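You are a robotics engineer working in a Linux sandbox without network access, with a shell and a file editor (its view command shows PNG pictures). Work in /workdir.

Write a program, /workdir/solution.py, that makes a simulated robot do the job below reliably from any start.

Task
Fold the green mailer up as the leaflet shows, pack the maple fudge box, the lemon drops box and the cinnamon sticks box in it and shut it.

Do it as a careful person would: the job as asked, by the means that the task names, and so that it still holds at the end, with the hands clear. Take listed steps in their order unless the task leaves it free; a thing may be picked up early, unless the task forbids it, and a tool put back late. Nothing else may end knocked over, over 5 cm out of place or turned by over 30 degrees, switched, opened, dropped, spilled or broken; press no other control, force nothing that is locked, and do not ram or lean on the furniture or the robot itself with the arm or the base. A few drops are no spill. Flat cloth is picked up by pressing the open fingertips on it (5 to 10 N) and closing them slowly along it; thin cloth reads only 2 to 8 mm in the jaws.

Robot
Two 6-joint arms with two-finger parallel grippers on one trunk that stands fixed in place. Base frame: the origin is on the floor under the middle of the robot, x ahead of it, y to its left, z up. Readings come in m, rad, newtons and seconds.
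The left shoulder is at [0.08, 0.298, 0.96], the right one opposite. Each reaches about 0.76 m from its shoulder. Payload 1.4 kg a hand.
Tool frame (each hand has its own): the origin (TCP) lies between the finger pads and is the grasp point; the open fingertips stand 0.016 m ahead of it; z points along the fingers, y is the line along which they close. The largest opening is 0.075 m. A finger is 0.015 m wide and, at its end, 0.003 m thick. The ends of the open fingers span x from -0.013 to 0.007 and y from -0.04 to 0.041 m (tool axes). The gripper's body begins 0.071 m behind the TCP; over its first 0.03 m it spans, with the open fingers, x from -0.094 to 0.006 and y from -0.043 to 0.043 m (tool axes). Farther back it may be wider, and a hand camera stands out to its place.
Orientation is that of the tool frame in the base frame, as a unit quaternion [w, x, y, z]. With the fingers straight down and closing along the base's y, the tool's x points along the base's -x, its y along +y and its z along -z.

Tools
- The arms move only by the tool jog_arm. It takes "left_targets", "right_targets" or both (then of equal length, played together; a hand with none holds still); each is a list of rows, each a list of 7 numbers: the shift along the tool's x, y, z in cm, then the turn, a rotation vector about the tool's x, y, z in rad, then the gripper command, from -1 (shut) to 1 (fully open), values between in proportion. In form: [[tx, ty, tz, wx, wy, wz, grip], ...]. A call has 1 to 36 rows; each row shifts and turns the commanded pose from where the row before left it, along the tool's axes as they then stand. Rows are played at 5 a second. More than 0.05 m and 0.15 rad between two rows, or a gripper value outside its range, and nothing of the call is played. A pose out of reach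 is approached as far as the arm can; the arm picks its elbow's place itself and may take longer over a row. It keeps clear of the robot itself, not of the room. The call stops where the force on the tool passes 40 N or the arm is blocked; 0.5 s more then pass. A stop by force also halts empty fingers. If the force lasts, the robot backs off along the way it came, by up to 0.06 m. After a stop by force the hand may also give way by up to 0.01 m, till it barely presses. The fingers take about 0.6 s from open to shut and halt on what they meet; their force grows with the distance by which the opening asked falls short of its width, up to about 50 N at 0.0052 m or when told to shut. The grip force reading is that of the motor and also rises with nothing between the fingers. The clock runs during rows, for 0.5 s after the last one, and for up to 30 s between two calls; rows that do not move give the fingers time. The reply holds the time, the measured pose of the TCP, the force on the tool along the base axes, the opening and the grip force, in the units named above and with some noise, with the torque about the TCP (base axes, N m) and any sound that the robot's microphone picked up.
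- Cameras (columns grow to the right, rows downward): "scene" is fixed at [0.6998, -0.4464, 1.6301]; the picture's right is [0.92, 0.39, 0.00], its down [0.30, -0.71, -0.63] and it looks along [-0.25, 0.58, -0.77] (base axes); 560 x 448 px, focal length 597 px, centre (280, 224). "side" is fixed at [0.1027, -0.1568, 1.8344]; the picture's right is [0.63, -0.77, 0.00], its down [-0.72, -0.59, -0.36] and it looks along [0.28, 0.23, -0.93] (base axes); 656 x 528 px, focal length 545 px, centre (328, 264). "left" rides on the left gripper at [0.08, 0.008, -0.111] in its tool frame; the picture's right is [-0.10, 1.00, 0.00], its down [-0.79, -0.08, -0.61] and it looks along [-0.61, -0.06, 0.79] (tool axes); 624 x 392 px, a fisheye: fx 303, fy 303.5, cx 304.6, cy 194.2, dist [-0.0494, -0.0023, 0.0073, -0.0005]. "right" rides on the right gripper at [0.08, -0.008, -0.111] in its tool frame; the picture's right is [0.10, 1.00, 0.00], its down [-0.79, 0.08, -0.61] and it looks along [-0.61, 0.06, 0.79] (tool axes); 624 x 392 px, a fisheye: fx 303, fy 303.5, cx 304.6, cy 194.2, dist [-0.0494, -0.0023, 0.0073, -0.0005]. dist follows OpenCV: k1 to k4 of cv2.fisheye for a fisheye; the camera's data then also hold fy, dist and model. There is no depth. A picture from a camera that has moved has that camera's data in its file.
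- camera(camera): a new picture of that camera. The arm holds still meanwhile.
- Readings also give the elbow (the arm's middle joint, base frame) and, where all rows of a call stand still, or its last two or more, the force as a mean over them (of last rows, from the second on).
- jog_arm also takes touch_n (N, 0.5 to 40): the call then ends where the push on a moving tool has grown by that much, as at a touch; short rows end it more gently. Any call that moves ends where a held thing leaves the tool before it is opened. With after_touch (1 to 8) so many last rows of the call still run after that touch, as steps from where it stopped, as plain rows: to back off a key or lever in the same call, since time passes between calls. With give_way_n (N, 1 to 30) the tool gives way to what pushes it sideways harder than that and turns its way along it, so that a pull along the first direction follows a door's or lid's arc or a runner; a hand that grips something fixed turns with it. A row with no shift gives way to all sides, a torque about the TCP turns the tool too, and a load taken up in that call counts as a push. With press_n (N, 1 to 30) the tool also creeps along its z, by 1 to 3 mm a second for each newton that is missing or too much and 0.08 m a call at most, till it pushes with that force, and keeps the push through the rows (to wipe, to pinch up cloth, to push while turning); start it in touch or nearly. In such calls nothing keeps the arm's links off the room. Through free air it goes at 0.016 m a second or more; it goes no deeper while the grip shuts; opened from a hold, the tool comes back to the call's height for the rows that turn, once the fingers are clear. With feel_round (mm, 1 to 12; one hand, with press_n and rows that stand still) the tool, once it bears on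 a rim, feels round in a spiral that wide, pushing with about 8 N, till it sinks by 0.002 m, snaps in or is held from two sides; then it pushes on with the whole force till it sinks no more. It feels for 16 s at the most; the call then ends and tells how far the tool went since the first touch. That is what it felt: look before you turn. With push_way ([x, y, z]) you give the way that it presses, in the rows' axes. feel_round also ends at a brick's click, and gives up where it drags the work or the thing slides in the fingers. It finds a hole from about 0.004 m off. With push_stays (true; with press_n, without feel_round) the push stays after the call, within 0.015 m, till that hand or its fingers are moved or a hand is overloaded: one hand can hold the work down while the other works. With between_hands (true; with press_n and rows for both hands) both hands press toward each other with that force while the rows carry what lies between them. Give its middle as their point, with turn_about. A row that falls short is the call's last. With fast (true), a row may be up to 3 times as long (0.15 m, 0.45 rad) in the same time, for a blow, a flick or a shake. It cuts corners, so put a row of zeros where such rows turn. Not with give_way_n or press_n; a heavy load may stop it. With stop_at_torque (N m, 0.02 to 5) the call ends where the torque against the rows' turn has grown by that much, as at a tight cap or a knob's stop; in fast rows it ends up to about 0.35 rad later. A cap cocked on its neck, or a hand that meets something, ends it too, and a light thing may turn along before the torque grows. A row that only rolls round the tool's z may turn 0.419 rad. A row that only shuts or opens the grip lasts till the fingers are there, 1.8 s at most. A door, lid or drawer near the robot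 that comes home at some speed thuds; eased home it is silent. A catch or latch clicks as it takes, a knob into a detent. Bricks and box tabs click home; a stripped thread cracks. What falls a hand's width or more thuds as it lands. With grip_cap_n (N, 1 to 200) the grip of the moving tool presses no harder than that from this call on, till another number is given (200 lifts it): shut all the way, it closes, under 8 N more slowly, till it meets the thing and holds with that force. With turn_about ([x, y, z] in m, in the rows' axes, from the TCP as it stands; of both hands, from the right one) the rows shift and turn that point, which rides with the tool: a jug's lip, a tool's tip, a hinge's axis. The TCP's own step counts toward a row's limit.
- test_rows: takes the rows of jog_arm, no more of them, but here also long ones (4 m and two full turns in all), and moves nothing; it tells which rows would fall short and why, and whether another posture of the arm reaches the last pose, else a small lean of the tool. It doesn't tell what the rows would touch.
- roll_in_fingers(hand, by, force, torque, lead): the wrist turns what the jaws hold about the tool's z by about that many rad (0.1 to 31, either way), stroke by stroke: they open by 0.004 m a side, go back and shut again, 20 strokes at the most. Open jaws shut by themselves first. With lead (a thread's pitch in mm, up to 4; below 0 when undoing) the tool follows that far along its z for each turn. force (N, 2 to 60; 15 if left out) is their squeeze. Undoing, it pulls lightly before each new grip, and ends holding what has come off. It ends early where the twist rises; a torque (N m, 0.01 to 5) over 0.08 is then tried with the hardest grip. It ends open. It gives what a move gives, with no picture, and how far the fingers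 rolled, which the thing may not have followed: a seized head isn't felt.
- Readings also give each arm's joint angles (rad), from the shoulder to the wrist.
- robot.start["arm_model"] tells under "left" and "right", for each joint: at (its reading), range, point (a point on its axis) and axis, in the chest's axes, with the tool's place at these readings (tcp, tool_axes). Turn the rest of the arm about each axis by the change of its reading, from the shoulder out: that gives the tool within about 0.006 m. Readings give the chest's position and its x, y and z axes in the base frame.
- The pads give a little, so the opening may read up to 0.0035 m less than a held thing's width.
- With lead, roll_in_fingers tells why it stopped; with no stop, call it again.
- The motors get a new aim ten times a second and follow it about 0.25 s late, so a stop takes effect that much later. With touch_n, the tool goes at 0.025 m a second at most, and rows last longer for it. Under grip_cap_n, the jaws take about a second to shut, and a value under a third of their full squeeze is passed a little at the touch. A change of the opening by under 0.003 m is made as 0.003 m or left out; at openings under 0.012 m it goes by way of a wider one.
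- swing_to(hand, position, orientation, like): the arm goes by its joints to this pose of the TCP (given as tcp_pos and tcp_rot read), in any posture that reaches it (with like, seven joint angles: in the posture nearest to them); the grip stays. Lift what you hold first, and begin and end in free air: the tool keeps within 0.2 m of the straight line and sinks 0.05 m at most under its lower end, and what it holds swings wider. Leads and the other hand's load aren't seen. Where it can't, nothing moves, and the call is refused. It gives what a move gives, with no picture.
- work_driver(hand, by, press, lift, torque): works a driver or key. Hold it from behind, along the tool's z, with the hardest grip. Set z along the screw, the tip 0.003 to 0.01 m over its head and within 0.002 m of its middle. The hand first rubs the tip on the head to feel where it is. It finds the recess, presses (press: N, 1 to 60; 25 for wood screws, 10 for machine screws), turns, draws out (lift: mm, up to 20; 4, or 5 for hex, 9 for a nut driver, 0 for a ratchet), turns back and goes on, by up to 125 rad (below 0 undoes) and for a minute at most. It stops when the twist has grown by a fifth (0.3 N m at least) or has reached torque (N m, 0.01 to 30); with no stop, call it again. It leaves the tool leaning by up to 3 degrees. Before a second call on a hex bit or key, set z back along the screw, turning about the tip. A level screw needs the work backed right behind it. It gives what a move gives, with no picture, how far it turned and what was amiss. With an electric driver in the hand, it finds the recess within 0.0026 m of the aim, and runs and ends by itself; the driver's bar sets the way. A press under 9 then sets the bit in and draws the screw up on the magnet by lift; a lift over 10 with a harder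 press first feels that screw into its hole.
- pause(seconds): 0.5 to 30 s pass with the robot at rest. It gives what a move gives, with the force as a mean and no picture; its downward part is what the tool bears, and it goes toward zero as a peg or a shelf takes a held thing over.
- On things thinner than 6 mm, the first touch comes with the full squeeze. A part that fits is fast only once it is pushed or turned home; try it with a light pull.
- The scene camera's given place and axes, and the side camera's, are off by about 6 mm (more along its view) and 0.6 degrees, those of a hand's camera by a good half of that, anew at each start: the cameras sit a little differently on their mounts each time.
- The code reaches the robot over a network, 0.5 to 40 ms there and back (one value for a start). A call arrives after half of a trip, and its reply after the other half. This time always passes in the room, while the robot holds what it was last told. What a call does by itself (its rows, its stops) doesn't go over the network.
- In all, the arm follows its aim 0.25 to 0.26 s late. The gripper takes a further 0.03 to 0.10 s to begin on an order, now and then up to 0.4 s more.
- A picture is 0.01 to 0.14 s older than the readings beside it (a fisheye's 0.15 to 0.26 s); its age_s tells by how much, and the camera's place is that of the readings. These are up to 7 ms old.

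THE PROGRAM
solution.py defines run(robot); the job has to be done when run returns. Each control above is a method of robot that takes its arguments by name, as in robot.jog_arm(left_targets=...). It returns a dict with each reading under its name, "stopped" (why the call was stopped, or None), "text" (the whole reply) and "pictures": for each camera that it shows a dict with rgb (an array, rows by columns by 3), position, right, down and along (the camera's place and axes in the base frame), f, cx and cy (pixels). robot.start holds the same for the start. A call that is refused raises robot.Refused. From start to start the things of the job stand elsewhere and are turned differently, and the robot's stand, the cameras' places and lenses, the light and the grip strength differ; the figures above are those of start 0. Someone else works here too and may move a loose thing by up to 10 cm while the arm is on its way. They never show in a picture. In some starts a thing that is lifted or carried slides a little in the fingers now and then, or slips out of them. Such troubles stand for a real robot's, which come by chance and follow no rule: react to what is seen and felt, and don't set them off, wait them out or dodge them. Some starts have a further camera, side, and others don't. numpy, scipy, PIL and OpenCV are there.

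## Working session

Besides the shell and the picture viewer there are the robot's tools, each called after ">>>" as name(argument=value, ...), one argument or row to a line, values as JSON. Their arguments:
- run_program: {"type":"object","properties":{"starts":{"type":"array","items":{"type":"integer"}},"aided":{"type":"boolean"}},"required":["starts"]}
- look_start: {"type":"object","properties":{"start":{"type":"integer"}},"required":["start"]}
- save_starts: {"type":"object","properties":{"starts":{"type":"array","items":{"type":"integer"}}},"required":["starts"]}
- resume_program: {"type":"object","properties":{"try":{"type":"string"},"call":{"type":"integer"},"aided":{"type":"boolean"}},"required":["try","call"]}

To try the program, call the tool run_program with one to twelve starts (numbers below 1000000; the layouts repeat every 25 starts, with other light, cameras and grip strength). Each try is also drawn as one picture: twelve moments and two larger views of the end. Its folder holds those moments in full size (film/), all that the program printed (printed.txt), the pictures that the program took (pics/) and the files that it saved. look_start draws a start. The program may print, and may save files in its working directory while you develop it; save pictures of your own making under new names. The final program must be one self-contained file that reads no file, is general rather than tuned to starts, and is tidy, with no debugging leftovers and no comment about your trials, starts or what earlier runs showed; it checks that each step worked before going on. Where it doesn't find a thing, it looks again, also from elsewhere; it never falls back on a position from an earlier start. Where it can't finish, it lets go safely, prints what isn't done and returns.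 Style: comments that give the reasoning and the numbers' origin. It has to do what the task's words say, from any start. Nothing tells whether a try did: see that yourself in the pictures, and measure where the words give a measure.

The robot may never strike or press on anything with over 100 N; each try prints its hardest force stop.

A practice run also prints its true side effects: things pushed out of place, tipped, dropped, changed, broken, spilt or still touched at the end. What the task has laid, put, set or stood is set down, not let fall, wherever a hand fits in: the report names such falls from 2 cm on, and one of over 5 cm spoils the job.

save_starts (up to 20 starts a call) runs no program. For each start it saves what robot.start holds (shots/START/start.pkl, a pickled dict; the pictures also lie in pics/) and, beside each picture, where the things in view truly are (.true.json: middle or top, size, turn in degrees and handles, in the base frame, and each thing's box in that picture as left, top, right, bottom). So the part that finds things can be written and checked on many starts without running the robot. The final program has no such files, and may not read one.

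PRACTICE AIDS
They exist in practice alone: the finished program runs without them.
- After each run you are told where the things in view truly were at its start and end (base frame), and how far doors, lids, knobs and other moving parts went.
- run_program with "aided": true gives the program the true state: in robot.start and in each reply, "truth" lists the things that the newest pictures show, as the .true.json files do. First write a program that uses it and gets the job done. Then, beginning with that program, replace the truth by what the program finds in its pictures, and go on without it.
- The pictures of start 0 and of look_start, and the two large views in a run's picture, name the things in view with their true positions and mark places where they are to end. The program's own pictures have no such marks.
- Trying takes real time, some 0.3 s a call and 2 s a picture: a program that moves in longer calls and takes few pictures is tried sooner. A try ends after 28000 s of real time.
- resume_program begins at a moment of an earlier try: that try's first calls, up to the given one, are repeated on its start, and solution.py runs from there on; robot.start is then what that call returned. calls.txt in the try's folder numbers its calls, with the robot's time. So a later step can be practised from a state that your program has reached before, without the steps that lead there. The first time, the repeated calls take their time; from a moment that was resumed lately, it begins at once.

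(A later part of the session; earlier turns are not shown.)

```bash
cd /workdir && cat src/a_arm.py src/b_move.py
```

```text
import copy
import functools
import itertools
import time

import cv2
import numpy as np
from scipy.ndimage import gaussian_filter, map_coordinates
from scipy.optimize import minimize
from scipy.spatial.distance import cdist
from scipy.spatial.transform import Rotation, Slerp

X, Y, Z = np.eye(3)
HANDS = ('left', 'right')
DEG = np.pi / 180


class Failed(Exception):
    """A step that could not be done."""


def turn(v):
    return cv2.Rodrigues(np.asarray(v, float))[0]


def turn_of(R):
    return Rotation.from_matrix(R).as_rotvec()


def unit(v):
    v = np.asarray(v, float)
    return v / np.linalg.norm(v, axis=-1, keepdims=True)


def dot(a, b):
    return (a * b).sum(-1)


def other(hand):
    return 'left' if hand == 'right' else 'right'


# ---------------------------------------------------------------- the arms
# Link lengths (m) and joint ranges (rad) are those of robot.start["arm_model"].
# Joints here: azimuth, shoulder, elbow, wrist pitch, wrist lean, roll.
BASE = {'left': np.array([0.06, 0.3, 0.96]), 'right': np.array([0.06, -0.3, 0.96])}
SHOULDER, UPPER, FORE, BEND, WRIST = 0.02, 0.264, 0.2522, 0.24, 0.074
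TCP_OFF = np.array([0.044, 0, 0.1663])
Q_LOW = np.array([-2.58, -1.535, 0.30, -1.535, -1.535, -2.059])
Q_HIGH = np.array([2.58, 2.059, 3.054, 1.535, 1.535, 2.059])


def forward(hand, q):
    """TCP, tool axes, and each joint's place and axis, for any stack of joint vectors."""
    q = np.asarray(q, float)
    az, sh, el, pitch, lean, roll = (q[..., i, None] for i in range(6))
    out = np.cos(az) * X + np.sin(az) * Y
    across = np.cos(az) * Y - np.sin(az) * X

    def link(a):
        return np.sin(a) * out + np.cos(a) * Z
    p0 = BASE[hand] + 0 * out
    p1 = p0 + SHOULDER * out
    p2 = p1 + UPPER * link(sh)
    p3 = p2 + FORE * link(sh + el - BEND)
    d, hinge = link(sh + el + pitch), link(sh + el + pitch - np.pi / 2)
    p4 = p3 + WRIST * d
    z = np.cos(lean) * d + np.sin(lean) * across
    x = np.sin(roll) * np.cross(z, hinge) - np.cos(roll) * hinge
    R = np.stack([x, np.cross(z, x), z], -1)
    return (p4 + R @ TCP_OFF, R, np.stack([p0, p1, p2, p3, p4, p4], -2),
            np.stack([Z + 0 * out, across, across, across, hinge, -z], -2))


def inverse(hand, p, R):
    """Joint vectors for tool poses; out of reach, the elbow falls below its range."""
    x, z = R[..., 0], R[..., 2]
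    w = p - R @ TCP_OFF - BASE[hand]
    az = np.arctan2(w[..., 1], w[..., 0])
    out = np.stack([np.cos(az), np.sin(az), 0 * az], -1)
    lean = np.arcsin(np.clip(dot(z, np.cross(Z, out)), -1, 1))
    total = np.arctan2(dot(z, out), z[..., 2]) % (2 * np.pi)
    hinge = np.sin(total)[..., None] * Z - np.cos(total)[..., None] * out
    roll = np.arctan2(dot(x, np.cross(z, hinge)), -dot(x, hinge))
    r = dot(w, out) - WRIST * np.sin(total) - SHOULDER
    h = w[..., 2] - WRIST * np.cos(total)
    bend = np.arccos(np.clip((r * r + h * h - UPPER ** 2 - FORE ** 2) / (2 * UPPER * FORE), -1, 1))
    sh = np.arctan2(r, h) - np.arctan2(FORE * np.sin(bend), UPPER + FORE * np.cos(bend))
    return np.stack([az, sh, bend + BEND, total - sh - bend - BEND, lean, roll], -1)


def jacobian(hand, q):
    p, _, at, axes = forward(hand, q)
    return np.vstack([np.cross(axes, p - at).T, axes.T])


def wrist_lever(hand, q):
    """The longest lever that an upright force at the fingertips has on a wrist joint."""
    p, R, at, axes = forward(hand, q)
    return np.abs(np.cross(axes, (p + 0.016 * R[..., 2])[..., None, :] - at)[..., 3:, 2]).max(-1)


def joint_room(q):
    return np.minimum(q - Q_LOW, Q_HIGH - q).min(-1)


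def tool_axes(along, close):
    """Tool orientation with the fingers along one direction, closing nearest to another."""
    z = unit(along)
    y = unit(close - dot(z, close)[..., None] * z)
    return np.stack([np.cross(y, z), y, z], -1)


# ------------------------------------------------------------------ motion
# Each joint stops short of its aim by a dead band (friction over stiffness), so the
# aim is led by that much in the way the joint moves. A wanted push F is asked for as
# the joint deflection J'F / stiffness, which presses without dragging the tip along.
DEAD_BAND = np.array([7.5, 4, 9.6, 11.5, 12, 11.4]) / 1000    # measured by moving to and fro; it grows
DEAD_BAND_RISE = np.array([0, 53, 20, 66, 200, 0]) / 1000    # by this for each metre of the hand's lever on a joint
PLAY = np.array([2, 0, 0, 6, 6, 9]) / 1000    # a link trails its motor by this much more
SAG = np.array([0, 0.002, 0.005, 0, 0, 0])
STIFFNESS = np.array([80, 80, 80, 10, 10, 10.])
TRIM = np.array([3, 4, 3, 1.8, 1.5, 1.0]) / STIFFNESS    # torques for about 8 N at the fingertips
FULL_OPEN = 0.075
NO_FORCE = np.zeros(6)    # force, and torque about the TCP


def between(a, b, step, angle, least=1):
    """Poses after a, up to b, along the straight line."""
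    w = turn_of(a[1].T @ b[1])
    n = int(max(least, np.ceil(np.linalg.norm(b[0] - a[0]) / step), np.ceil(np.linalg.norm(w) / angle)))
    return [(a[0] + (b[0] - a[0]) * k / n, a[1] @ turn(w * k / n)) for k in range(1, n + 1)]


def most_press(hand, q):
    """The hardest downward push at a posture: an arm that is 0.1 m short of its aim counts as blocked."""
    J = jacobian(hand, q)[:3]
    return 0.075 / np.linalg.norm(J @ (J[2] / STIFFNESS))


def camera_pose(picture):
    axes = np.array([picture[k] for k in ('right', 'down', 'along')]).T
    return np.array(picture['position']), Rotation.from_matrix(axes).as_matrix()


class Arm:
    """What one arm was last told, and what it was meant to do by that."""

    def __init__(self, hand, reading):
        self.hand, self.opening = hand, FULL_OPEN
        self.lost = False    # a row fell short, so the robot's commanded pose may not be the one sent
        self.carried = None    # points of the box in its jaws, in tool axes
        self.error = np.zeros(6)    # true joint angles less those read
        self.read(reading)
        self.restart()
        if hand in reading.get('pictures', ()):
            (p, R), (eye, axes) = self.pose_read, camera_pose(reading['pictures'][hand])
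            self.seat = R.T @ (eye - p), R.T @ axes    # of the hand's camera

    def read(self, reading):
        w, x, y, z = reading[self.hand + '_tcp_rot']
        self.pose_read = (np.array(reading[self.hand + '_tcp_pos']), Rotation.from_quat([x, y, z, w]).as_matrix())
        self.q_read = inverse(self.hand, *self.pose_read)
        self.width = reading[self.hand + '_grip_width']
        self.load = np.array(reading[self.hand + '_contact_force'])

    def restart(self):
        """At the start and after a stop, the robot counts rows from where the tool stands."""
        self.sent, self.aim = self.pose_read, self.q_read
        self.lead, self.trim, self.force = np.zeros(6), np.zeros(6), NO_FORCE
        self.wanted = self.pose()

    def slack(self):
        return PLAY * self.lead

    def joints(self):
        return self.q_read + self.error - self.slack()

    def pose(self):
        return forward(self.hand, self.joints())[:2]

    def correct(self, gain=0.8, most=1.0):
        """Adds what the joints fell short by to their aim: called often, this stiffens the arm up to a limit."""
        miss = inverse(self.hand, *self.wanted) - self.joints()
        miss[np.abs(miss) < [0.001, 0.001, 0.0015, 0.003, 0.003, 0.006]] = 0    # under 0.5 mm at the fingertips
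        limit = TRIM * [most, most, most, 1, 1, 1]    # a wrist that is asked for more counts as blocked
        self.trim = np.clip(self.trim + gain * miss, -limit, limit)
        self.lead += 0.5 * np.abs(np.sign(miss)) * (np.sign(miss) - self.lead)    # half the way only, so as not to overshoot

    def rows(self, p, R, opening, force):
        """The jog rows that bring the tool to a true pose, pushing with a force."""
        q = inverse(self.hand, p, R) - self.error
        aim = q + jacobian(self.hand, q).T @ force / STIFFNESS
        _, axes, at, about = forward(self.hand, q)
        band = DEAD_BAND + DEAD_BAND_RISE * np.abs(np.cross(about, at[4] + 0.04 * axes[:, 2] - at)[:, 2])
        self.lead = np.clip(self.lead + 3 * (aim - self.aim) / band, -1, 1)
        self.aim, self.wanted, self.opening, self.force = aim, (p, R), opening, force
        goal = forward(self.hand, np.clip(aim + self.trim + band * self.lead + self.slack() - SAG, Q_LOW, Q_HIGH))[:2]
        rows = []
        for p1, R1 in between(self.sent, goal, 0.049, 0.149):
            p0, R0 = self.sent
            rows.append([*(100 * R0.T @ (p1 - p0)).tolist(), *turn_of(R0.T @ R1).tolist(),
                         float(np.clip(2 * opening / FULL_OPEN - 1, -1, 1))])
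            self.sent = p1, R1
        return rows

    def line(self, p=None, R=None, opening=None, force=NO_FORCE, step=0.03, least=1, start=None, evenly=False):
        """Waypoints along a straight line, with the force changing evenly."""
        p0, R0, open0, f0 = start or (*self.wanted, self.opening, self.force)
        poses = between((p0, R0), (p0 if p is None else p, R0 if R is None else R), step, 0.1, least)
        opening = open0 if opening is None else opening
        shares = np.arange(1, len(poses) + 1) / len(poses)
        return [(*pose, open0 + (opening - open0) * (k if evenly else 1), f0 + (force - f0) * k) for k, pose in zip(shares, poses)]


class Body:
    def __init__(self, robot):
        self.robot, self.reply, self.clicks = robot, robot.start, 0
        self.arms = {hand: Arm(hand, robot.start) for hand in HANDS}

    def call(self, control, **arguments):
        self.reply = getattr(self.robot, control)(**arguments)
        self.clicks += str(self.reply.get('heard')).count('click')
        for arm in self.arms.values():
            arm.read(self.reply)
        return self.reply

    def wait(self, seconds):
        self.call('pause', seconds=seconds)

    def play(self, paths, **options):
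        """Plays waypoints of one or both hands; the shorter list waits at its end."""
        n = max(map(len, paths.values()))
        rows = {hand: [] for hand in paths}
        for k in range(n):
            new = {hand: self.arms[hand].rows(*path[min(k, len(path) - 1)]) for hand, path in paths.items()}
            for hand, r in new.items():
                rows[hand] += r + [[0.0] * 6 + r[-1][6:]] * (max(map(len, new.values())) - len(r))
        for k in range(0, max(map(len, rows.values())), 36):
            self.call('jog_arm', **{hand + '_targets': r[k:k + 36] for hand, r in rows.items()}, **options)
            for hand in paths:
                self.arms[hand].lost |= any(key.startswith(hand + ' hand out of reach') for key in self.reply)
                for key in self.reply:
                    if key.startswith(hand + ' hand out of reach'): print(key[:10], key[58:], self.reply[key])
            for hand in paths:
                a = self.arms[hand]; e = np.linalg.norm(a.sent[0] - a.pose_read[0]); dq = inverse(hand, *a.sent) - a.q_read
                if k + 36 >= len(rows[hand]) and (e > 0.075 or self.reply['stopped']): print('  lag', hand, round(e * 1000), dq.round(2))
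            if self.reply['stopped']:
                print('Stopped:', self.reply['stopped'][:70])
                self.resume([hand for hand in HANDS if hand not in paths])
                return False
            if any(self.arms[hand].lost for hand in paths):
                for hand in paths:
                    if self.arms[hand].lost:
                        self.recover(hand)
                return False
        return True

    def resume(self, resting):
        """A stop takes the push off both arms; a resting hand that held the mailer down presses again."""
        pushes = {hand: (*arm.wanted, arm.opening, arm.force) for hand, arm in self.arms.items() if hand in resting and arm.force.any()}
        for arm in self.arms.values():
            arm.restart()
        for hand, push in pushes.items():
            any(self.move(hand, *push, least=3) for _ in range(3))

    def recover(self, hand):
        """Makes the commanded pose a known one again, by swinging to where the tool is."""
        arm = self.arms[hand]
        try:
            self.call('swing_to', hand=hand, position=self.reply[hand + '_tcp_pos'], orientation=self.reply[hand + '_tcp_rot'],
                      like=self.reply[hand + '_joint angles'])
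        except self.robot.Refused as e:
            print('refused', e)
            return
        arm.restart()
        arm.lost = False

    def move(self, hand, p=None, R=None, opening=None, force=NO_FORCE, step=0.03, least=1, **options):
        return self.play({hand: self.arms[hand].line(p, R, opening, np.asarray(force, float), step, least)}, **options)

    def picture(self, camera):
        return self.robot.camera(camera=camera)['pictures'][camera]
```

```bash
cd /workdir && cat src/c_shape.py src/d_mailer.py src/g_act.py
```

```text
# ------------------------------------------------------- the robot's shape
# Measured on pictures that one hand took of the other (mm, tool axes). A finger is a
# fin: at each depth behind its tip it has a thickness and reaches that far to -x.
TIP = 0.016
FIN = np.array([[0, 2.5, -5], [5, 4, -9], [10, 5, -13], [20, 8, -23], [30, 11, -33], [40, 14, -43],
                [50, 17.5, -54], [60, 21, -70], [70, 25, -94], [85, 25, -94]])
FINGER = np.array([[x, y, 16 - depth] for depth, thick, back in FIN
                   for x in np.linspace(6, back, 2 + int(depth // 18)) for y in (0, thick)]) / 1000
FINGER_EDGES = np.array([[x, y, 16 - depth] for depth in np.arange(0, 70, 2.5)
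                         for x in (6, np.interp(depth, FIN[:, 0], FIN[:, 2]))
                         for y in (0, np.interp(depth, FIN[:, 0], FIN[:, 1]))]) / 1000
RAIL = np.array([[-96, -58, -71], [9, 58, -55]]) / 1000    # the plate and racks that the fingers run on
RAIL_POINTS = np.array([[x, y, z] for x in np.linspace(*RAIL[:, 0], 4) for y in np.linspace(*RAIL[:, 1], 5) for z in RAIL[:, 2]])
HAND_BALLS = np.array([[x, y, -84, 16] for x in (-8, -44, -80) for y in (-30, 0, 30)]
                      + [[-44, 0, z, 32] for z in (-115, -145, -175, -200)] + [[-78, 0, -118, 22]]
                      + [[15, 0, -100, 9], [35, 0, -103, 9], [55, 0, -105, 9], [84, 0, -114, 21]]) / 1000


def finger_points(p, R, opening):
    both = np.vstack([(FINGER + opening / 2 * Y) * [1, side, 1] for side in (1, -1)])
    return p[..., None, :] + both @ np.swapaxes(R, -1, -2)


def hand_corners(p, R, opening):
    """Enough points of the fingers and their rail to keep them off large things."""
    half = np.array([[6, 2.5, 16], [-5, 2.5, 16], [6, 11, -14], [-33, 11, -14], [-62, 19, -39]]) / 1000 + opening / 2 * Y
    half = np.vstack([half, np.array([[x, 58, z] for x in (9, -43, -96) for z in (-55, -71)]) / 1000])
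    return p[..., None, :] + np.vstack([half, half * [1, -1, 1]]) @ np.swapaxes(R, -1, -2)


def arm_balls(hand, q):
    """Balls that cover the hand's body, the wrist motors and the two long links."""
    p, R, at, axes = forward(hand, q)
    shoulder, elbow, wrist, roll = (at[..., i, :] for i in range(1, 5))
    across, hinge = axes[..., 3, :], axes[..., 4, :]
    balls = [(roll + 0.045 * hinge, 0.034), (roll + 0.072 * hinge, 0.036), (wrist + 0.05 * hinge, 0.036),
             (wrist + 0.012 * across, 0.038), (wrist - 0.012 * across, 0.038)]
    balls += [(elbow + k * (wrist - elbow), r) for k, r in ((0, 0.05), (0.2, 0.055), (0.4, 0.045), (0.6, 0.04), (0.8, 0.038))]
    balls += [(shoulder + k * (elbow - shoulder), 0.042) for k in (0.4, 0.7)]
    centres = np.concatenate([p[..., None, :] + HAND_BALLS[:, :3] @ np.swapaxes(R, -1, -2),
                              np.stack([c for c, _ in balls], -2)], -2)
    return centres, np.r_[HAND_BALLS[:, 3], [r for _, r in balls]]


def box_gap(points, low, high, origin=0 * Z, axes=np.eye(3)):
    """Signed distance from points to a box."""
    d = np.abs(axes.T @ points.reshape(-1, 3).T - (origin @ axes + np.add(low, high) / 2)[:, None]) - np.subtract(high, low)[:, None] / 2
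    inside = np.minimum(d.max(0), 0)
    np.maximum(d, 0, out=d)
    return (np.sqrt(np.einsum('ij,ij->j', d, d)) + inside).reshape(points.shape[:-1])


# -------------------------------------------------------------- the mailer
# The blank's cut, measured on hand-camera pictures (mm; x to its right, y to its lid).
# Each panel: its parent, a point of its crease, the way it points, and its outline.
TABLE, CARD, WALL = 0.75, 0.003, 0.0097
SIDES = {'L': -1, 'R': 1}


def cut_blank():
    def both(half):
        return half + [(-x, y) for x, y in half[::-1]]
    ear = [(90, 59), (140, 59), (143, 62), (143, 109.5), (118, 123.7), (90, 125)]
    wing = [(82, 128.5), (99.3, 134.1), (113.5, 142.8), (129.3, 157.7), (144.4, 177), (144.4, 209.6), (82, 231.8)]
    cut = {'floor': (None, (0, 0), (0, 1), both([(93.3, -56.6), (93.3, 56.6)])),
           'front': ('floor', (0, -56.6), (0, -1), both([(90, -127.5), (90, -56.6)])),
           'back': ('floor', (0, 56.6), (0, 1), both([(90, 56.6), (90, 127.4)])),
           'lid': ('back', (0, 127.4), (0, 1), both([(82, 127.4), (82, 237)])),
           'tuck': ('lid', (0, 237), (0, 1), both([(77.7, 237), (77.7, 279), (74.5, 291), (65.7, 299.9), (53.7, 303.1)]))}
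    for side, s in SIDES.items():
        for name, parent, at, outline in (
                ('front ear', 'front', 90, [(x, -y) for x, y in ear]), ('back ear', 'back', 90, ear),
                ('wing', 'lid', 82, wing),
                ('outer', 'floor', 93.3, [(93.3, -58.2), (164.3, -58.2), (164.3, 58.2), (93.3, 58.2)]),
                ('top', 'outer ' + side, 164.3, [(164.3, -54), (171, -54), (171, 54), (164.3, 54)]),
                ('inner', 'top ' + side, 171, [(171, -54), (240.7, -51), (240.7, 51), (171, 54)])):
            cut[f'{name} {side}'] = (parent, (s * at, 0), (s, 0), [(s * x, y) for x, y in outline])
    return cut


class Panel:
    def __init__(self, parent, crease, way, outline):
        self.parent, self.crease, self.way = parent, np.r_[crease, 0] / 1000, np.r_[way, 0.0]
        self.axis = np.cross(self.way, Z)
        self.corners = np.c_[outline, np.zeros(len(outline))] / 1000
        self.edges = np.roll(self.corners, -1, 0) - self.corners
        self.middle = self.corners.mean(0)
        normals = unit(np.cross(self.edges, Z))
        self.normals = normals * np.sign(dot(normals, self.corners - self.middle))[:, None]
        self.limits = dot(self.normals, self.corners)
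        self.rim = np.vstack([a + e * np.arange(0, 1, 1 / np.ceil(np.linalg.norm(e) / 0.008))[:, None]
                              for a, e in zip(self.corners, self.edges)])

    def outside(self, flat):
        return (self.normals @ flat.reshape(-1, 3).T - self.limits[:, None]).max(0).reshape(flat.shape[:-1])


PANELS = {name: Panel(*v) for name, v in cut_blank().items()}
CREASES = list(PANELS)[1:]
INDEX = {name: 6 + k for k, name in enumerate(CREASES)}
SUBTREE = {name: [name] for name in PANELS}    # each panel with all that hangs on it
for _name in CREASES[::-1]:
    SUBTREE[PANELS[_name].parent] += SUBTREE[_name]
TRAY = np.array([0.096, 0.06, 0.075])    # half length, half width and height with the walls up


class Mailer:
    """Its state: the floor's shift and turn (x, y, z, tilt, tilt, yaw) and each crease's angle."""

    def __init__(self, state):
        self.state = np.array(state, float)
        self.yaw, self.place = self.state[5], self.state[[0, 1, 5]]
        self.axes = turn(self.yaw * Z)
        self.origin = np.r_[self.state[:2], TABLE]
        self.frames = {'floor': (turn([*self.state[3:5], 0]) @ self.axes, self.origin + (self.state[2] + CARD / 2) * Z)}
        for name in CREASES:
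            panel = PANELS[name]
            R, t = self.frames[panel.parent]
            folded = R @ turn(panel.axis * self.state[INDEX[name]])
            self.frames[name] = folded, t + (R - folded) @ panel.crease

    def angle(self, name):
        return self.state[INDEX[name]] / DEG

    def bent(self, angles):
        state = self.state.copy()
        for name, angle in angles.items():
            state[INDEX[name]] = angle * DEG
        return Mailer(state)

    def placed(self, place=(0, 0, 0)):
        """The same shape, level on the table at another x, y and yaw; at zero, in its own frame."""
        return Mailer([*place[:2], 0, 0, 0, place[2], *self.state[6:]])

    def at(self, x, y, z):
        """A point given in mm from the floor's middle, z from the table."""
        return self.origin + self.axes @ [x, y, z] / 1000

    def on(self, name, x, y, z=0):
        """A point of a panel, given in mm as on the flat blank, z from the card's middle."""
        R, t = self.frames[name]
        return t + R @ [x, y, z] / 1000

    def way(self, name):
        return self.frames[name][0] @ PANELS[name].way

    def face(self, name):
        """The normal of the panel's inner face, which is up on the flat blank."""
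        return self.frames[name][0][:, 2]

    def hinge(self, name):
        return self.frames[name][0] @ PANELS[name].axis

    def gap(self, points, names):
        columns = points.reshape(-1, 3).T
        gap = np.full(columns.shape[1], 1.0)
        for name in names:
            (R, t), panel = self.frames[name], PANELS[name]
            ways = np.vstack([panel.normals, Z]) @ R.T
            d = ways @ columns - (ways @ t + np.r_[panel.limits, 0])[:, None]
            a, b = d[:-1].max(0), np.abs(d[-1]) - CARD / 2
            gap = np.minimum(gap, np.sqrt(np.maximum(a, 0) ** 2 + np.maximum(b, 0) ** 2) + np.minimum(np.maximum(a, b), 0))
        return gap.reshape(points.shape[:-1])

    def rims(self, names=PANELS):
        return np.vstack([PANELS[name].rim @ self.frames[name][0].T + self.frames[name][1] for name in names])


# ------------------------------------------------------------------ acting
class Worker(Body):
    """Moves the arms through the room and plays planned strokes."""

    def __init__(self, robot):
        super().__init__(robot)
        self.room, self.eyes = Room(), Tracker(self.arms)
        self.cameras = list(robot.start['pictures'])
        self.holder = None    # the stroke by which a hand holds the mailer

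    @property
    def mailer(self):
        return self.eyes.mailer

    def bulk(self, hand):
        return arm_bulk(hand, self.arms[hand].joints(), self.arms[hand].width)

    def free_hands(self):
        return [other(self.holder.hand)] if self.holder else HANDS

    def travel(self, hand, q, opening=None):
        arm = self.arms[hand]
        opening = arm.opening if opening is None else opening
        if arm.lost:
            self.recover(hand)
        way = route(self.room, hand, inverse(hand, *arm.wanted), q, max(opening, arm.width), self.mailer, self.bulk(other(hand)), arm.carried)
        arm.trim = np.zeros(6)
        if not self.play({hand: [(*forward(hand, x)[:2], opening, NO_FORCE) for x in way]}):
            raise Failed(f'the {hand} arm was stopped on its way')
        if np.linalg.norm(arm.pose()[0] - arm.wanted[0]) > 0.04:
            self.recover(hand)
            raise Failed(f'the {hand} arm has not arrived')

    def park(self, hand):
        if np.abs(self.arms[hand].q_read - PARK[hand]).max() > 0.2:
            self.travel(hand, PARK[hand])

    def begin(self, stroke):
        """Brings the hand to the first step of a stroke; the other arm makes way if it has to."""
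        hand, first = stroke.hand, stroke.steps[0]
        if not self.holder and apart(stroke.bulk(), self.bulk(other(hand))) < 0.06:
            self.park(other(hand))
        self.travel(hand, stroke.joints(first), 0.0 if first.shut else first.opening)

    def path(self, stroke, steps, pace, least=1, evenly=False):
        arm, path, axes = self.arms[stroke.hand], [], turn(stroke.place[2] * Z)
        for step in steps:
            p, R = stroke.pose(step)
            force = axes @ step.force
            wrench = np.r_[force, np.cross(to_room(stroke.place, step.point) - p, force) + axes @ step.torque]
            path += arm.line(p + stroke.shift, R, 0.0 if step.shut else step.opening, wrench, pace, least, path[-1] if path else None, evenly)
        return path

    def follow(self, stroke, steps, pace=0.008, least=1, **options):
        return self.play({stroke.hand: self.path(stroke, steps, pace, least)}, **options)

    def miss(self, stroke, step):
        """How far the stroke's tool point is from where a step has it, in the base frame."""
        tip = stroke.tip * [1, step.opening / 2, 1]
        (p0, R0), (p1, R1) = self.arms[stroke.hand].pose(), stroke.pose(step)
        return p1 + R1 @ tip - p0 - R0 @ tip

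    def settle(self, stroke, step, within=0.002):
        """Brings the tool point home in free air, against the joints' friction."""
        for _ in range(5):
            self.follow(stroke, [step, step])    # the wrist takes a moment longer to come to rest
            if np.linalg.norm(self.miss(stroke, step) + stroke.shift) < within:
                break
            self.arms[stroke.hand].correct(0.6)

    def track(self, stroke, steps, pace=0.006, rows=2, most=1.0, **options):
        """Follows steps in short calls, making up after each for what the load held the arm back."""
        path = self.path(stroke, steps, pace, 1, True)
        for k in range(0, len(path), rows):
            # card that gives way between the jaws counts as a lost load, which is no reason to give up
            if not self.play({stroke.hand: path[k:k + rows]}, **options) and 'held thing' not in str(self.reply['stopped']):
                return False
            self.arms[stroke.hand].correct(0.6, most)
        return True

    def advance(self, stroke, arc, most=1.0, lag=1.0, **options):
        """Follows a stroke's own steps under load. A hand that is stopped, or held back too far, backs out the way it came."""
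        for step in arc:
            went = self.track(stroke, [step], 0.008, most=most, **options)
            self.note('arc', stroke, step)
            if not went or np.linalg.norm(self.miss(stroke, step) + stroke.shift) > lag:
                passed = stroke.steps[:stroke.steps.index(step)]
                nearest = np.argmin([np.linalg.norm(self.miss(stroke, s)) for s in passed])
                self.arms[stroke.hand].trim = np.zeros(6)
                self.follow(stroke, [s.but(force=0 * Z) for s in passed[max(nearest, 1)::-1]], least=2)
                raise Failed('the hand was held up')

    def views(self, cameras):
        if set(cameras) & set(HANDS):
            self.wait(0.5)    # a hand camera's picture is up to 0.26 s old
        self.eyes.follow_arms()
        return [View(name, self.picture(name), self.arms, self.eyes.state) for name in cameras if name in self.cameras]

    def view_from(self, hands, target, distances, aim=0.3, slant=0.0):
        """Brings a hand's camera to look at a point, so many rad beyond its own fingertips, and gives that hand."""
        options = np.tile(spread(-Z, 50, 12, 12), (len(distances), 1, 1))
        sight = turn([0, aim, 0]) @ unit(-LENS * [1, 0, 1])
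        tips = LENS * [1, 0, 1] + np.repeat(distances, len(options) // len(distances))[:, None] * sight
        step, strokes = Step(target, FULL_OPEN, self.mailer), []
        for hand in hands:
            effort = 0.0005 * np.abs(inverse(hand, *step.pose(options, tips)) - self.arms[hand].q_read).sum(1)
            job = Job([step], options, tips, effort + slant * (1 + (options @ sight)[:, 2]))
            strokes += best_strokes(self.room, [job], hand, np.zeros(3), self.bulk(other(hand)) if self.holder else None)
        if not strokes:
            raise Failed('no hand has room to look')
        stroke = max(strokes, key=lambda s: s.score)
        self.begin(stroke)
        return stroke.hand

    def note(self, *a):    #D
        pass    #D
```

```bash
cd /workdir && cat src/e_plan.py
```

```text
# ---------------------------------------------------------------- planning
# The trunk's plate, the two arm mounts and the mast; test_rows refuses poses within
# about 0.02 m of them.
TRUNK = [((-0.1, -0.42, 0.81), (0.148, 0.42, 0.85)), ((0.01, 0.255, 0.85), (0.105, 0.345, 1.0)),
         ((0.01, -0.345, 0.85), (0.105, -0.255, 1.0)), ((-0.1, -0.05, 0.85), (0.04, 0.05, 1.8))]
ROOMY = 0.012    # more spare room than this is no better


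def finger_gap(local, opening):
    """Distance from points in tool axes to the nearer finger, below zero inside it."""
    depth = TIP - local[..., 2]
    out = np.abs(local[..., 1]) - opening / 2
    thick, back = (np.interp(depth, FIN[:, 0] / 1000, FIN[:, k] / 1000) for k in (1, 2))
    return np.max([-depth, depth - 0.085, local[..., 0] - 0.006, 0.72 * (back - local[..., 0]), -out, 0.95 * (out - thick)], 0)


def hand_room(p, R, opening, mailer, touch=()):
    """Spare room (m) between tool poses and the mailer or the table; what is meant to be touched counts as roomy."""
    centres, tips = p[:, None] + HAND_BALLS[:, :3] @ np.swapaxes(R, -1, -2), finger_points(p, R, opening)
    spare = [(centres[..., 2] - HAND_BALLS[:, 3]).min(-1) - TABLE - 0.004,
             tips[..., 2].min(-1) - TABLE + 0.014 * ('table' in touch)]
    rail = p[:, None] + RAIL_POINTS @ np.swapaxes(R, -1, -2)
    spare.append(rail[..., 2].min(-1) - TABLE - 0.002)
    if mailer is not None:
        spare += [(mailer.gap(centres, PANELS) - HAND_BALLS[:, 3]).min(-1) - 0.002, mailer.gap(rail, PANELS).min(-1)]
        rims = mailer.rims()
        rims = rims[np.all((rims > rail.min((0, 1)) - 0.02) & (rims < rail.max((0, 1)) + 0.02), 1)]
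        spare.append(box_gap((rims - p[:, None]) @ R, *RAIL).min(-1, initial=1))
        for names, grace in (([n for n in PANELS if n not in touch], 0), ([n for n in PANELS if n in touch], 0.014)):
            if names:
                rims = mailer.rims(names)
                rims = rims[np.all((rims > tips.min((0, 1)) - 0.02) & (rims < tips.max((0, 1)) + 0.02), 1)]
                spare.append(mailer.gap(tips, names).min(-1) + grace)
                spare.append(finger_gap((rims - p[:, None]) @ R, opening).min(-1, initial=1) + grace)
    return np.min(spare, 0)


class Room:
    """Everything but the mailer that an arm has to keep clear of."""

    def __init__(self):
        self.blocks = {}    # things on the table: origin, axes, low corner, high corner
        self.edge = None    # a point on the table's front edge, and the way onto the table
        self.cleared = None    # where the flat blank lay at first: nothing else stands there

    def with_mailer(self, mailer):
        """The room with the folded-up tray and each panel of its lid as further blocks."""
        room = copy.copy(self)
        room.blocks = {**self.blocks, 'tray': (mailer.origin, mailer.axes, -TRAY * [1, 1, 0], TRAY)}
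        for name in SUBTREE['lid']:
            (R, t), corners = mailer.frames[name], PANELS[name].corners
            room.blocks[name] = t, R, corners.min(0) - 0.004, corners.max(0) + 0.004
        return room

    def without(self, name):
        room = copy.copy(self)
        room.blocks = {key: block for key, block in self.blocks.items() if key != name}
        return room

    def free_spots(self, box):
        """Places on the table where a box can be put aside, the nearest to it first."""
        grid = np.array(list(itertools.product(np.arange(-0.21, 0.22, 0.03), np.arange(-0.12, 0.28, 0.03), [0])))
        spots = np.array([[x, y, yaw * DEG] for x, y, _ in to_room(self.cleared, grid) for yaw in range(-90, 90, 30)])
        points = to_room(spots[:, None], box.points + TABLE * Z)
        spots = spots[(self.gap(points).min(1) > 0.03) & (self.inland(points).min(1) > 0.02)]
        return spots[np.argsort(np.linalg.norm(spots[:, :2] - box.place[:2], axis=1), kind='stable')]

    def gap(self, points, guard=0.0):
        gaps = [box_gap(points, low, high) - guard for low, high in TRUNK]
        gaps += [box_gap(points, low, high, origin, axes) for origin, axes, low, high in self.blocks.values()]
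        return np.min(gaps, 0)

    def inland(self, points):
        """How far points lie from the table's front edge."""
        return (points - self.edge[0]) @ self.edge[1]

    def fits(self, mailer, places):
        """Spare room (m) of the mailer at each place: off everything else, its floor on the table."""
        own = mailer.placed()
        rims, floor = (to_room(places[:, None], own.rims(names)[::3]) for names in (PANELS, ['floor']))
        return np.minimum(self.gap(rims).min(-1) - 0.008, self.inland(floor).min(-1))

    def clearance(self, hand, q, opening, rest=None, mailer=None, place=np.zeros(3), guard=0.018):
        """Spare room (m) of each joint vector. The mailer counts for the links only: hand_room has the hand."""
        p, R, _, _ = forward(hand, q)
        centres, radii = arm_balls(hand, q)
        tips = hand_corners(p, R, opening)
        points, size = np.concatenate([centres, tips], -2), np.r_[radii + 0.004, np.zeros(tips.shape[-2])]
        gap = self.gap(points, guard) - size
        gap[..., len(radii) - 2:len(radii)] = 1    # the upper arm stands on its mount
        spare = [0.12 * (joint_room(q) - 0.03), (centres[..., 2] - radii).min(-1) - TABLE - 0.004, gap.min(-1)]
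        if rest is not None:
            gaps = cdist(points.reshape(-1, 3), rest[0]) - rest[1]
            spare.append((gaps.min(-1).reshape(gap.shape) - size).min(-1) - 0.018)
        if mailer is not None:
            links = slice(len(HAND_BALLS), None)
            local = (centres[:, links] - (place * [1, 1, 0])[..., None, :]) @ axes_of(place)
            spare.append((mailer.gap(local, PANELS) - radii[links]).min(-1) - 0.006)
        return np.min(spare, 0)


def arm_bulk(hand, q, opening):
    """An arm as an obstacle for the other one."""
    centres, radii = arm_balls(hand, q)
    p, R, _, _ = forward(hand, q)
    fins = np.array([[x, s * (opening * 500 + y), z] for s in (1, -1)
                     for x, y, z in ((-2, 2, 8), (-6, 4, -10), (-8, 6, -30), (-30, 6, -30), (-8, 10, -55), (-45, 10, -55), (-80, 10, -60))])
    return np.vstack([centres, p + fins @ R.T / 1000]), np.r_[radii, [0.008, 0.012, 0.015, 0.015, 0.018, 0.018, 0.018] * 2]


def apart(a, b):
    """The gap between two sets of balls."""
    return (cdist(a[0], b[0]) - a[1][:, None] - b[1]).min()


def spread(along, most, rolls=24, step=10):
    """Tool orientations whose fingers point within so many degrees of a direction."""
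    first = tool_axes(along, np.cross(along, [0.6, 0.48, 0.64]))
    out = []
    for lean in np.arange(0, most + 1, step) * DEG:
        for way in np.linspace(0, 2 * np.pi, max(1, round(2 * np.pi * np.sin(lean) / (step * DEG))), endpoint=False):
            out.append(first @ turn(lean * np.array([np.cos(way), np.sin(way), 0])))
    spins = np.array([turn(2 * np.pi * k / rolls * Z) for k in range(rolls)])
    return (np.array(out)[:, None] @ spins).reshape(-1, 3, 3)


def family(close, leans, tilts, along=-Z):
    """Orientations that close along a direction, either way round: leant about it, then tilted toward it."""
    side = unit(np.cross(close, along))
    return np.array([turn(side * tilt * DEG) @ turn(close * lean * DEG) @ tool_axes(along, way * close)
                     for way in (1, -1) for lean in leans for tilt in tilts])


def axes_of(place):
    c, s = np.cos(place[..., 2, None]), np.sin(place[..., 2, None])
    return np.stack([c * X + s * Y, c * Y - s * X, Z + 0 * c], -1)


def to_room(place, p, R=None):
    """From the frame of something that stands at x, y and yaw to the base frame."""
    place = np.asarray(place, float)
    axes = axes_of(place)
    p = (axes @ p[..., None])[..., 0] + place * [1, 1, 0]
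    return p if R is None else (p, axes @ R)


class Step:
    """One waypoint of a stroke: where a point of the tool is to be, for an orientation yet to be chosen.

    A tool point's y counts in half openings, so that it rides on a finger. With against, the
    fingers stand back from the point as far as their shape needs to just touch that panel.
    """

    def __init__(self, point, opening, mailer, touch=(), against=None, swing=np.eye(3),
                 force=0 * Z, torque=0 * Z, shut=False, back=0.0, aside=0 * Z):
        self.point, self.opening, self.mailer, self.touch, self.against = point, opening, mailer, touch, against
        self.swing, self.force, self.torque, self.shut, self.back, self.aside = swing, force, torque, shut, back, aside

    def but(self, **changes):
        return Step(**{**vars(self), **changes})

    def pose(self, R, tip):
        R = self.swing @ R
        p = self.point - (R @ (tip * [1, self.opening / 2, 1])[..., None])[..., 0]
        if self.against is None:
            return p - self.back * R[..., 2] + self.aside, R
        panel, axes, origin = self.against
        away = unit(np.maximum(-axes[:, 2], [-1, -1, 0]) + 1e-6 * axes @ panel.way)
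        walls, limits = np.vstack([panel.normals, -Z]), np.r_[panel.limits, CARD / 2]
        rate, shift = walls @ (away @ axes) + 1e-9, 0
        for side in (1, -1) if self.opening < 0.005 else (tip[..., 1, None, None],):
            points = p[..., None, :] + (FINGER_EDGES + self.opening / 2 * Y) * (X + side * Y + Z) @ np.swapaxes(R, -1, -2)
            ends = (limits - (points - origin) @ axes @ walls.T) / rate
            leave, enter = ends[..., rate > 0].min(-1), ends[..., rate < 0].max(-1, initial=-1)
            shift = np.maximum(shift, np.where(enter < leave, leave, 0).max(-1))
        return p + shift[..., None] * away - self.back * R[..., 2] + self.aside, R


class Job:
    """A stroke in the mailer's own frame, with those hand orientations that fit the mailer's shape."""

    def __init__(self, steps, options, tips, cost=0, tip_first=()):
        tips, cost = np.broadcast_to(tips, (len(options), 3)), cost + np.zeros(len(options))
        for step in tip_first:    # here the fingertip itself should push, not the finger's side
            p, R = step.pose(options, tips)
            cost = cost + 0.5 * np.linalg.norm(p + (R @ (tips * [1, step.opening / 2, 1])[..., None])[..., 0] - step.point, axis=1)
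        alive, spare = np.flatnonzero(cost < 0.012), np.full(len(options), ROOMY)
        for step in steps[::-1]:
            if len(alive):
                spare[alive] = np.minimum(spare[alive], hand_room(*step.pose(options[alive], tips[alive]), step.opening, step.mailer, step.touch))
                alive = alive[spare[alive] > 0]
        self.kept, self.offered = alive, len(options)
        self.steps, self.options, self.tips, self.cost, self.spare = steps, options[alive], tips[alive], cost[alive], spare[alive]
        self.poses = [step.pose(self.options, self.tips) for step in steps]

    def swept(self):
        """Points 0.02 m apart on the way of the card's moving edges."""
        rims = np.array([step.mailer.rims() if step.mailer else np.zeros((0, 3)) for step in self.steps])
        rims = rims[:, np.linalg.norm(rims - rims[0], axis=2).max(0) > 0.01]
        points = np.linspace(rims[:-1], rims[1:], 4).reshape(-1, 3)
        return points[np.unique(np.round(points / 0.02), axis=0, return_index=True)[1]]

    def rank(self, room, hand, places, rest=None):
        """For each place of the mailer and each orientation: the spare room less the cost, or -1 where it does not fit."""
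        shape = places.shape[:-1] + self.spare.shape
        at, k = (index.ravel() for index in np.indices((places.size // 3, len(self.spare))))
        places, spare, score = places.reshape(-1, 3)[at], self.spare[k], np.full(len(k), -1.0)
        alive = np.arange(len(k))
        for thorough, (step, (p, R)) in itertools.product((False, True), list(zip(self.steps, self.poses))):
            if len(alive):
                q = inverse(hand, *to_room(places[alive], p[k[alive]], R[k[alive]]))
                left = 0.12 * (joint_room(q) - 0.03)
                if thorough:    # a push is asked for as a pose beyond the true one, and the trunk's guard goes by that
                    left = room.clearance(hand, q, step.opening, rest, step.mailer, places[alive], 0.033 if step.force.any() else 0.02)
                if step.force.any():    # fingers press only where the table is
                    for side in (-0.5, 0.5):
                        tip = step.point + side * step.opening * R[k[alive], :, 1] * (self.tips[k[alive], 1:2] == 0)
                        left = np.minimum(left, room.inland(to_room(places[alive], tip)) - 0.008)
                spare[alive] = np.minimum(spare[alive], left)
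                alive = alive[spare[alive] > 0]
        _, first, same = np.unique(at[alive], return_index=True, return_inverse=True)
        alive = alive[room.gap(to_room(places[alive[first], None], self.swept)).min(-1, initial=1)[same] > 0.004]
        score[alive] = spare[alive] - self.cost[k[alive]]
        return score.reshape(shape)


def offered_ranks(job, room, hand, places):
    """A job's ranks in the order of the orientations that it was offered."""
    score = np.full(places.shape[:-1] + (job.offered,), -1.0)
    score[..., job.kept] = job.rank(room, hand, places)
    return score


class Stroke:
    """A job, with the hand and the orientation chosen for it."""

    def __init__(self, job, hand, k, score, place):
        self.job, self.hand, self.score, self.place = job, hand, score, place
        self.steps, self.R, self.tip = job.steps, job.options[k], job.tips[k]
        self.shift = np.zeros(3)    # corrects for where the arm was found to be

    def pose(self, step):
        return to_room(self.place, *step.pose(self.R, self.tip))

    def joints(self, step):
        return inverse(self.hand, *self.pose(step))

    def bulk(self):
        """What the other arm has to keep clear of meanwhile."""
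        card = to_room(self.place, self.job.swept)
        parts = [arm_bulk(self.hand, self.joints(step), step.opening) for step in self.steps] + [(card, np.full(len(card), -0.012))]
        return np.vstack([centres for centres, _ in parts]), np.concatenate([radii for _, radii in parts])


def best_strokes(room, jobs, hand, place, rest=None, count=1):
    found = []
    for job in jobs:
        score = job.rank(room, hand, place, rest)
        found += [Stroke(job, hand, k, score[k], place) for k in np.argsort(-score)[:count] if score[k] > -1]
    return sorted(found, key=lambda stroke: -stroke.score)[:count]


def best_pair(room, jobs, holds, place, hands=HANDS, tries=4):
    """The best stroke for a working hand and, if holds are given, for the hand that holds the mailer meanwhile."""
    best = (-1, None, None)
    for hand in hands:
        for work in best_strokes(room, jobs, hand, place, None, tries if holds else 1):
            if work.score <= best[0]:
                break
            for hold in best_strokes(room, holds, other(hand), place, work.bulk()) if holds else [None]:
                score = min(work.score, hold.score if hold else 1)
                if score > best[0]:
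                    best = score, work, hold
    return best


PARK = {'left': np.array([0.9, -0.25, 1.65, 1.3, 0, 0]), 'right': np.array([-0.9, -0.25, 1.65, 1.3, 0, 0])}


def route(room, hand, start, goal, opening, mailer, rest, load=None):
    """A way between two postures through free air, as joint vectors; by other postures where the straight one is blocked."""
    def leg(a, b, step=0.05):
        n = max(1, int(np.ceil(np.abs((b - a) * [1.2, 1.2, 1, 0.8, 0.8, 0.6]).max() / step)))
        return a + (b - a) * np.arange(1, n + 1)[:, None] / n

    def spare(q):
        p, R, _, _ = forward(hand, q)
        gaps = [room.clearance(hand, q, opening, rest, mailer), hand_room(p, R, opening, mailer)]
        if load is not None:
            points = p[:, None] + load @ np.swapaxes(R, -1, -2)
            gaps += [gap.min(-1) - 0.005 for gap in (room.gap(points), mailer.gap(points, PANELS), points[..., 2] - TABLE)]
        return np.min(gaps, 0)
    ends = spare(np.array([start, goal]))

    def clear(a, b):
        q = leg(a, b, 0.03)
        # near its two ends a way may be as tight as they are
        need = np.minimum(0.018, np.min([e - 0.003 + 0.04 * np.abs(q - x).max(1) for e, x in zip(ends, (start, goal))], 0))
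        return np.all(spare(q[::5]) > need[::5]) and np.all(spare(q) > need)
    if clear(start, goal):
        return leg(start, goal, 0.075)
    rng = np.random.default_rng(0)
    trees = [{(): start}, {(): goal}]
    for k in range(1500):
        grow, meet = trees[k % 2], trees[1 - k % 2]
        base = start + (goal - start) * rng.uniform(-0.1, 1.1)
        lift = np.array([0, -1, -0.1, 0.5, 0, 0]) * rng.uniform(0, 0.9)
        q = np.clip(base + lift + rng.normal(0, min(0.5, 0.12 + k / 500), 6), Q_LOW + 0.2, Q_HIGH - 0.2)
        key = min(grow, key=lambda n: np.abs(grow[n] - q).sum())
        q = grow[key] + (q - grow[key]) * min(1, rng.uniform(0.3, 1.5) / np.abs(q - grow[key]).max())
        if not clear(grow[key], q):
            continue
        key += (k,)
        grow[key] = q
        near = min(meet, key=lambda n: np.abs(meet[n] - q).sum())
        if clear(q, meet[near]):
            way = [grow[key[:i]] for i in range(len(key) + 1)] + [meet[near[:i]] for i in range(len(near), -1, -1)]
            way, short = way[::-1] if k % 2 else way, [start]
            while len(way) > 1:
                way = way[next(i for i in range(len(way) - 1, 0, -1) if i == 1 or clear(way[0], way[i])):]
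                short.append(way[0])
            return np.vstack([leg(a, b, 0.075) for a, b in zip(short, short[1:])])
    raise Failed(f'no free way for the {hand} arm')
```

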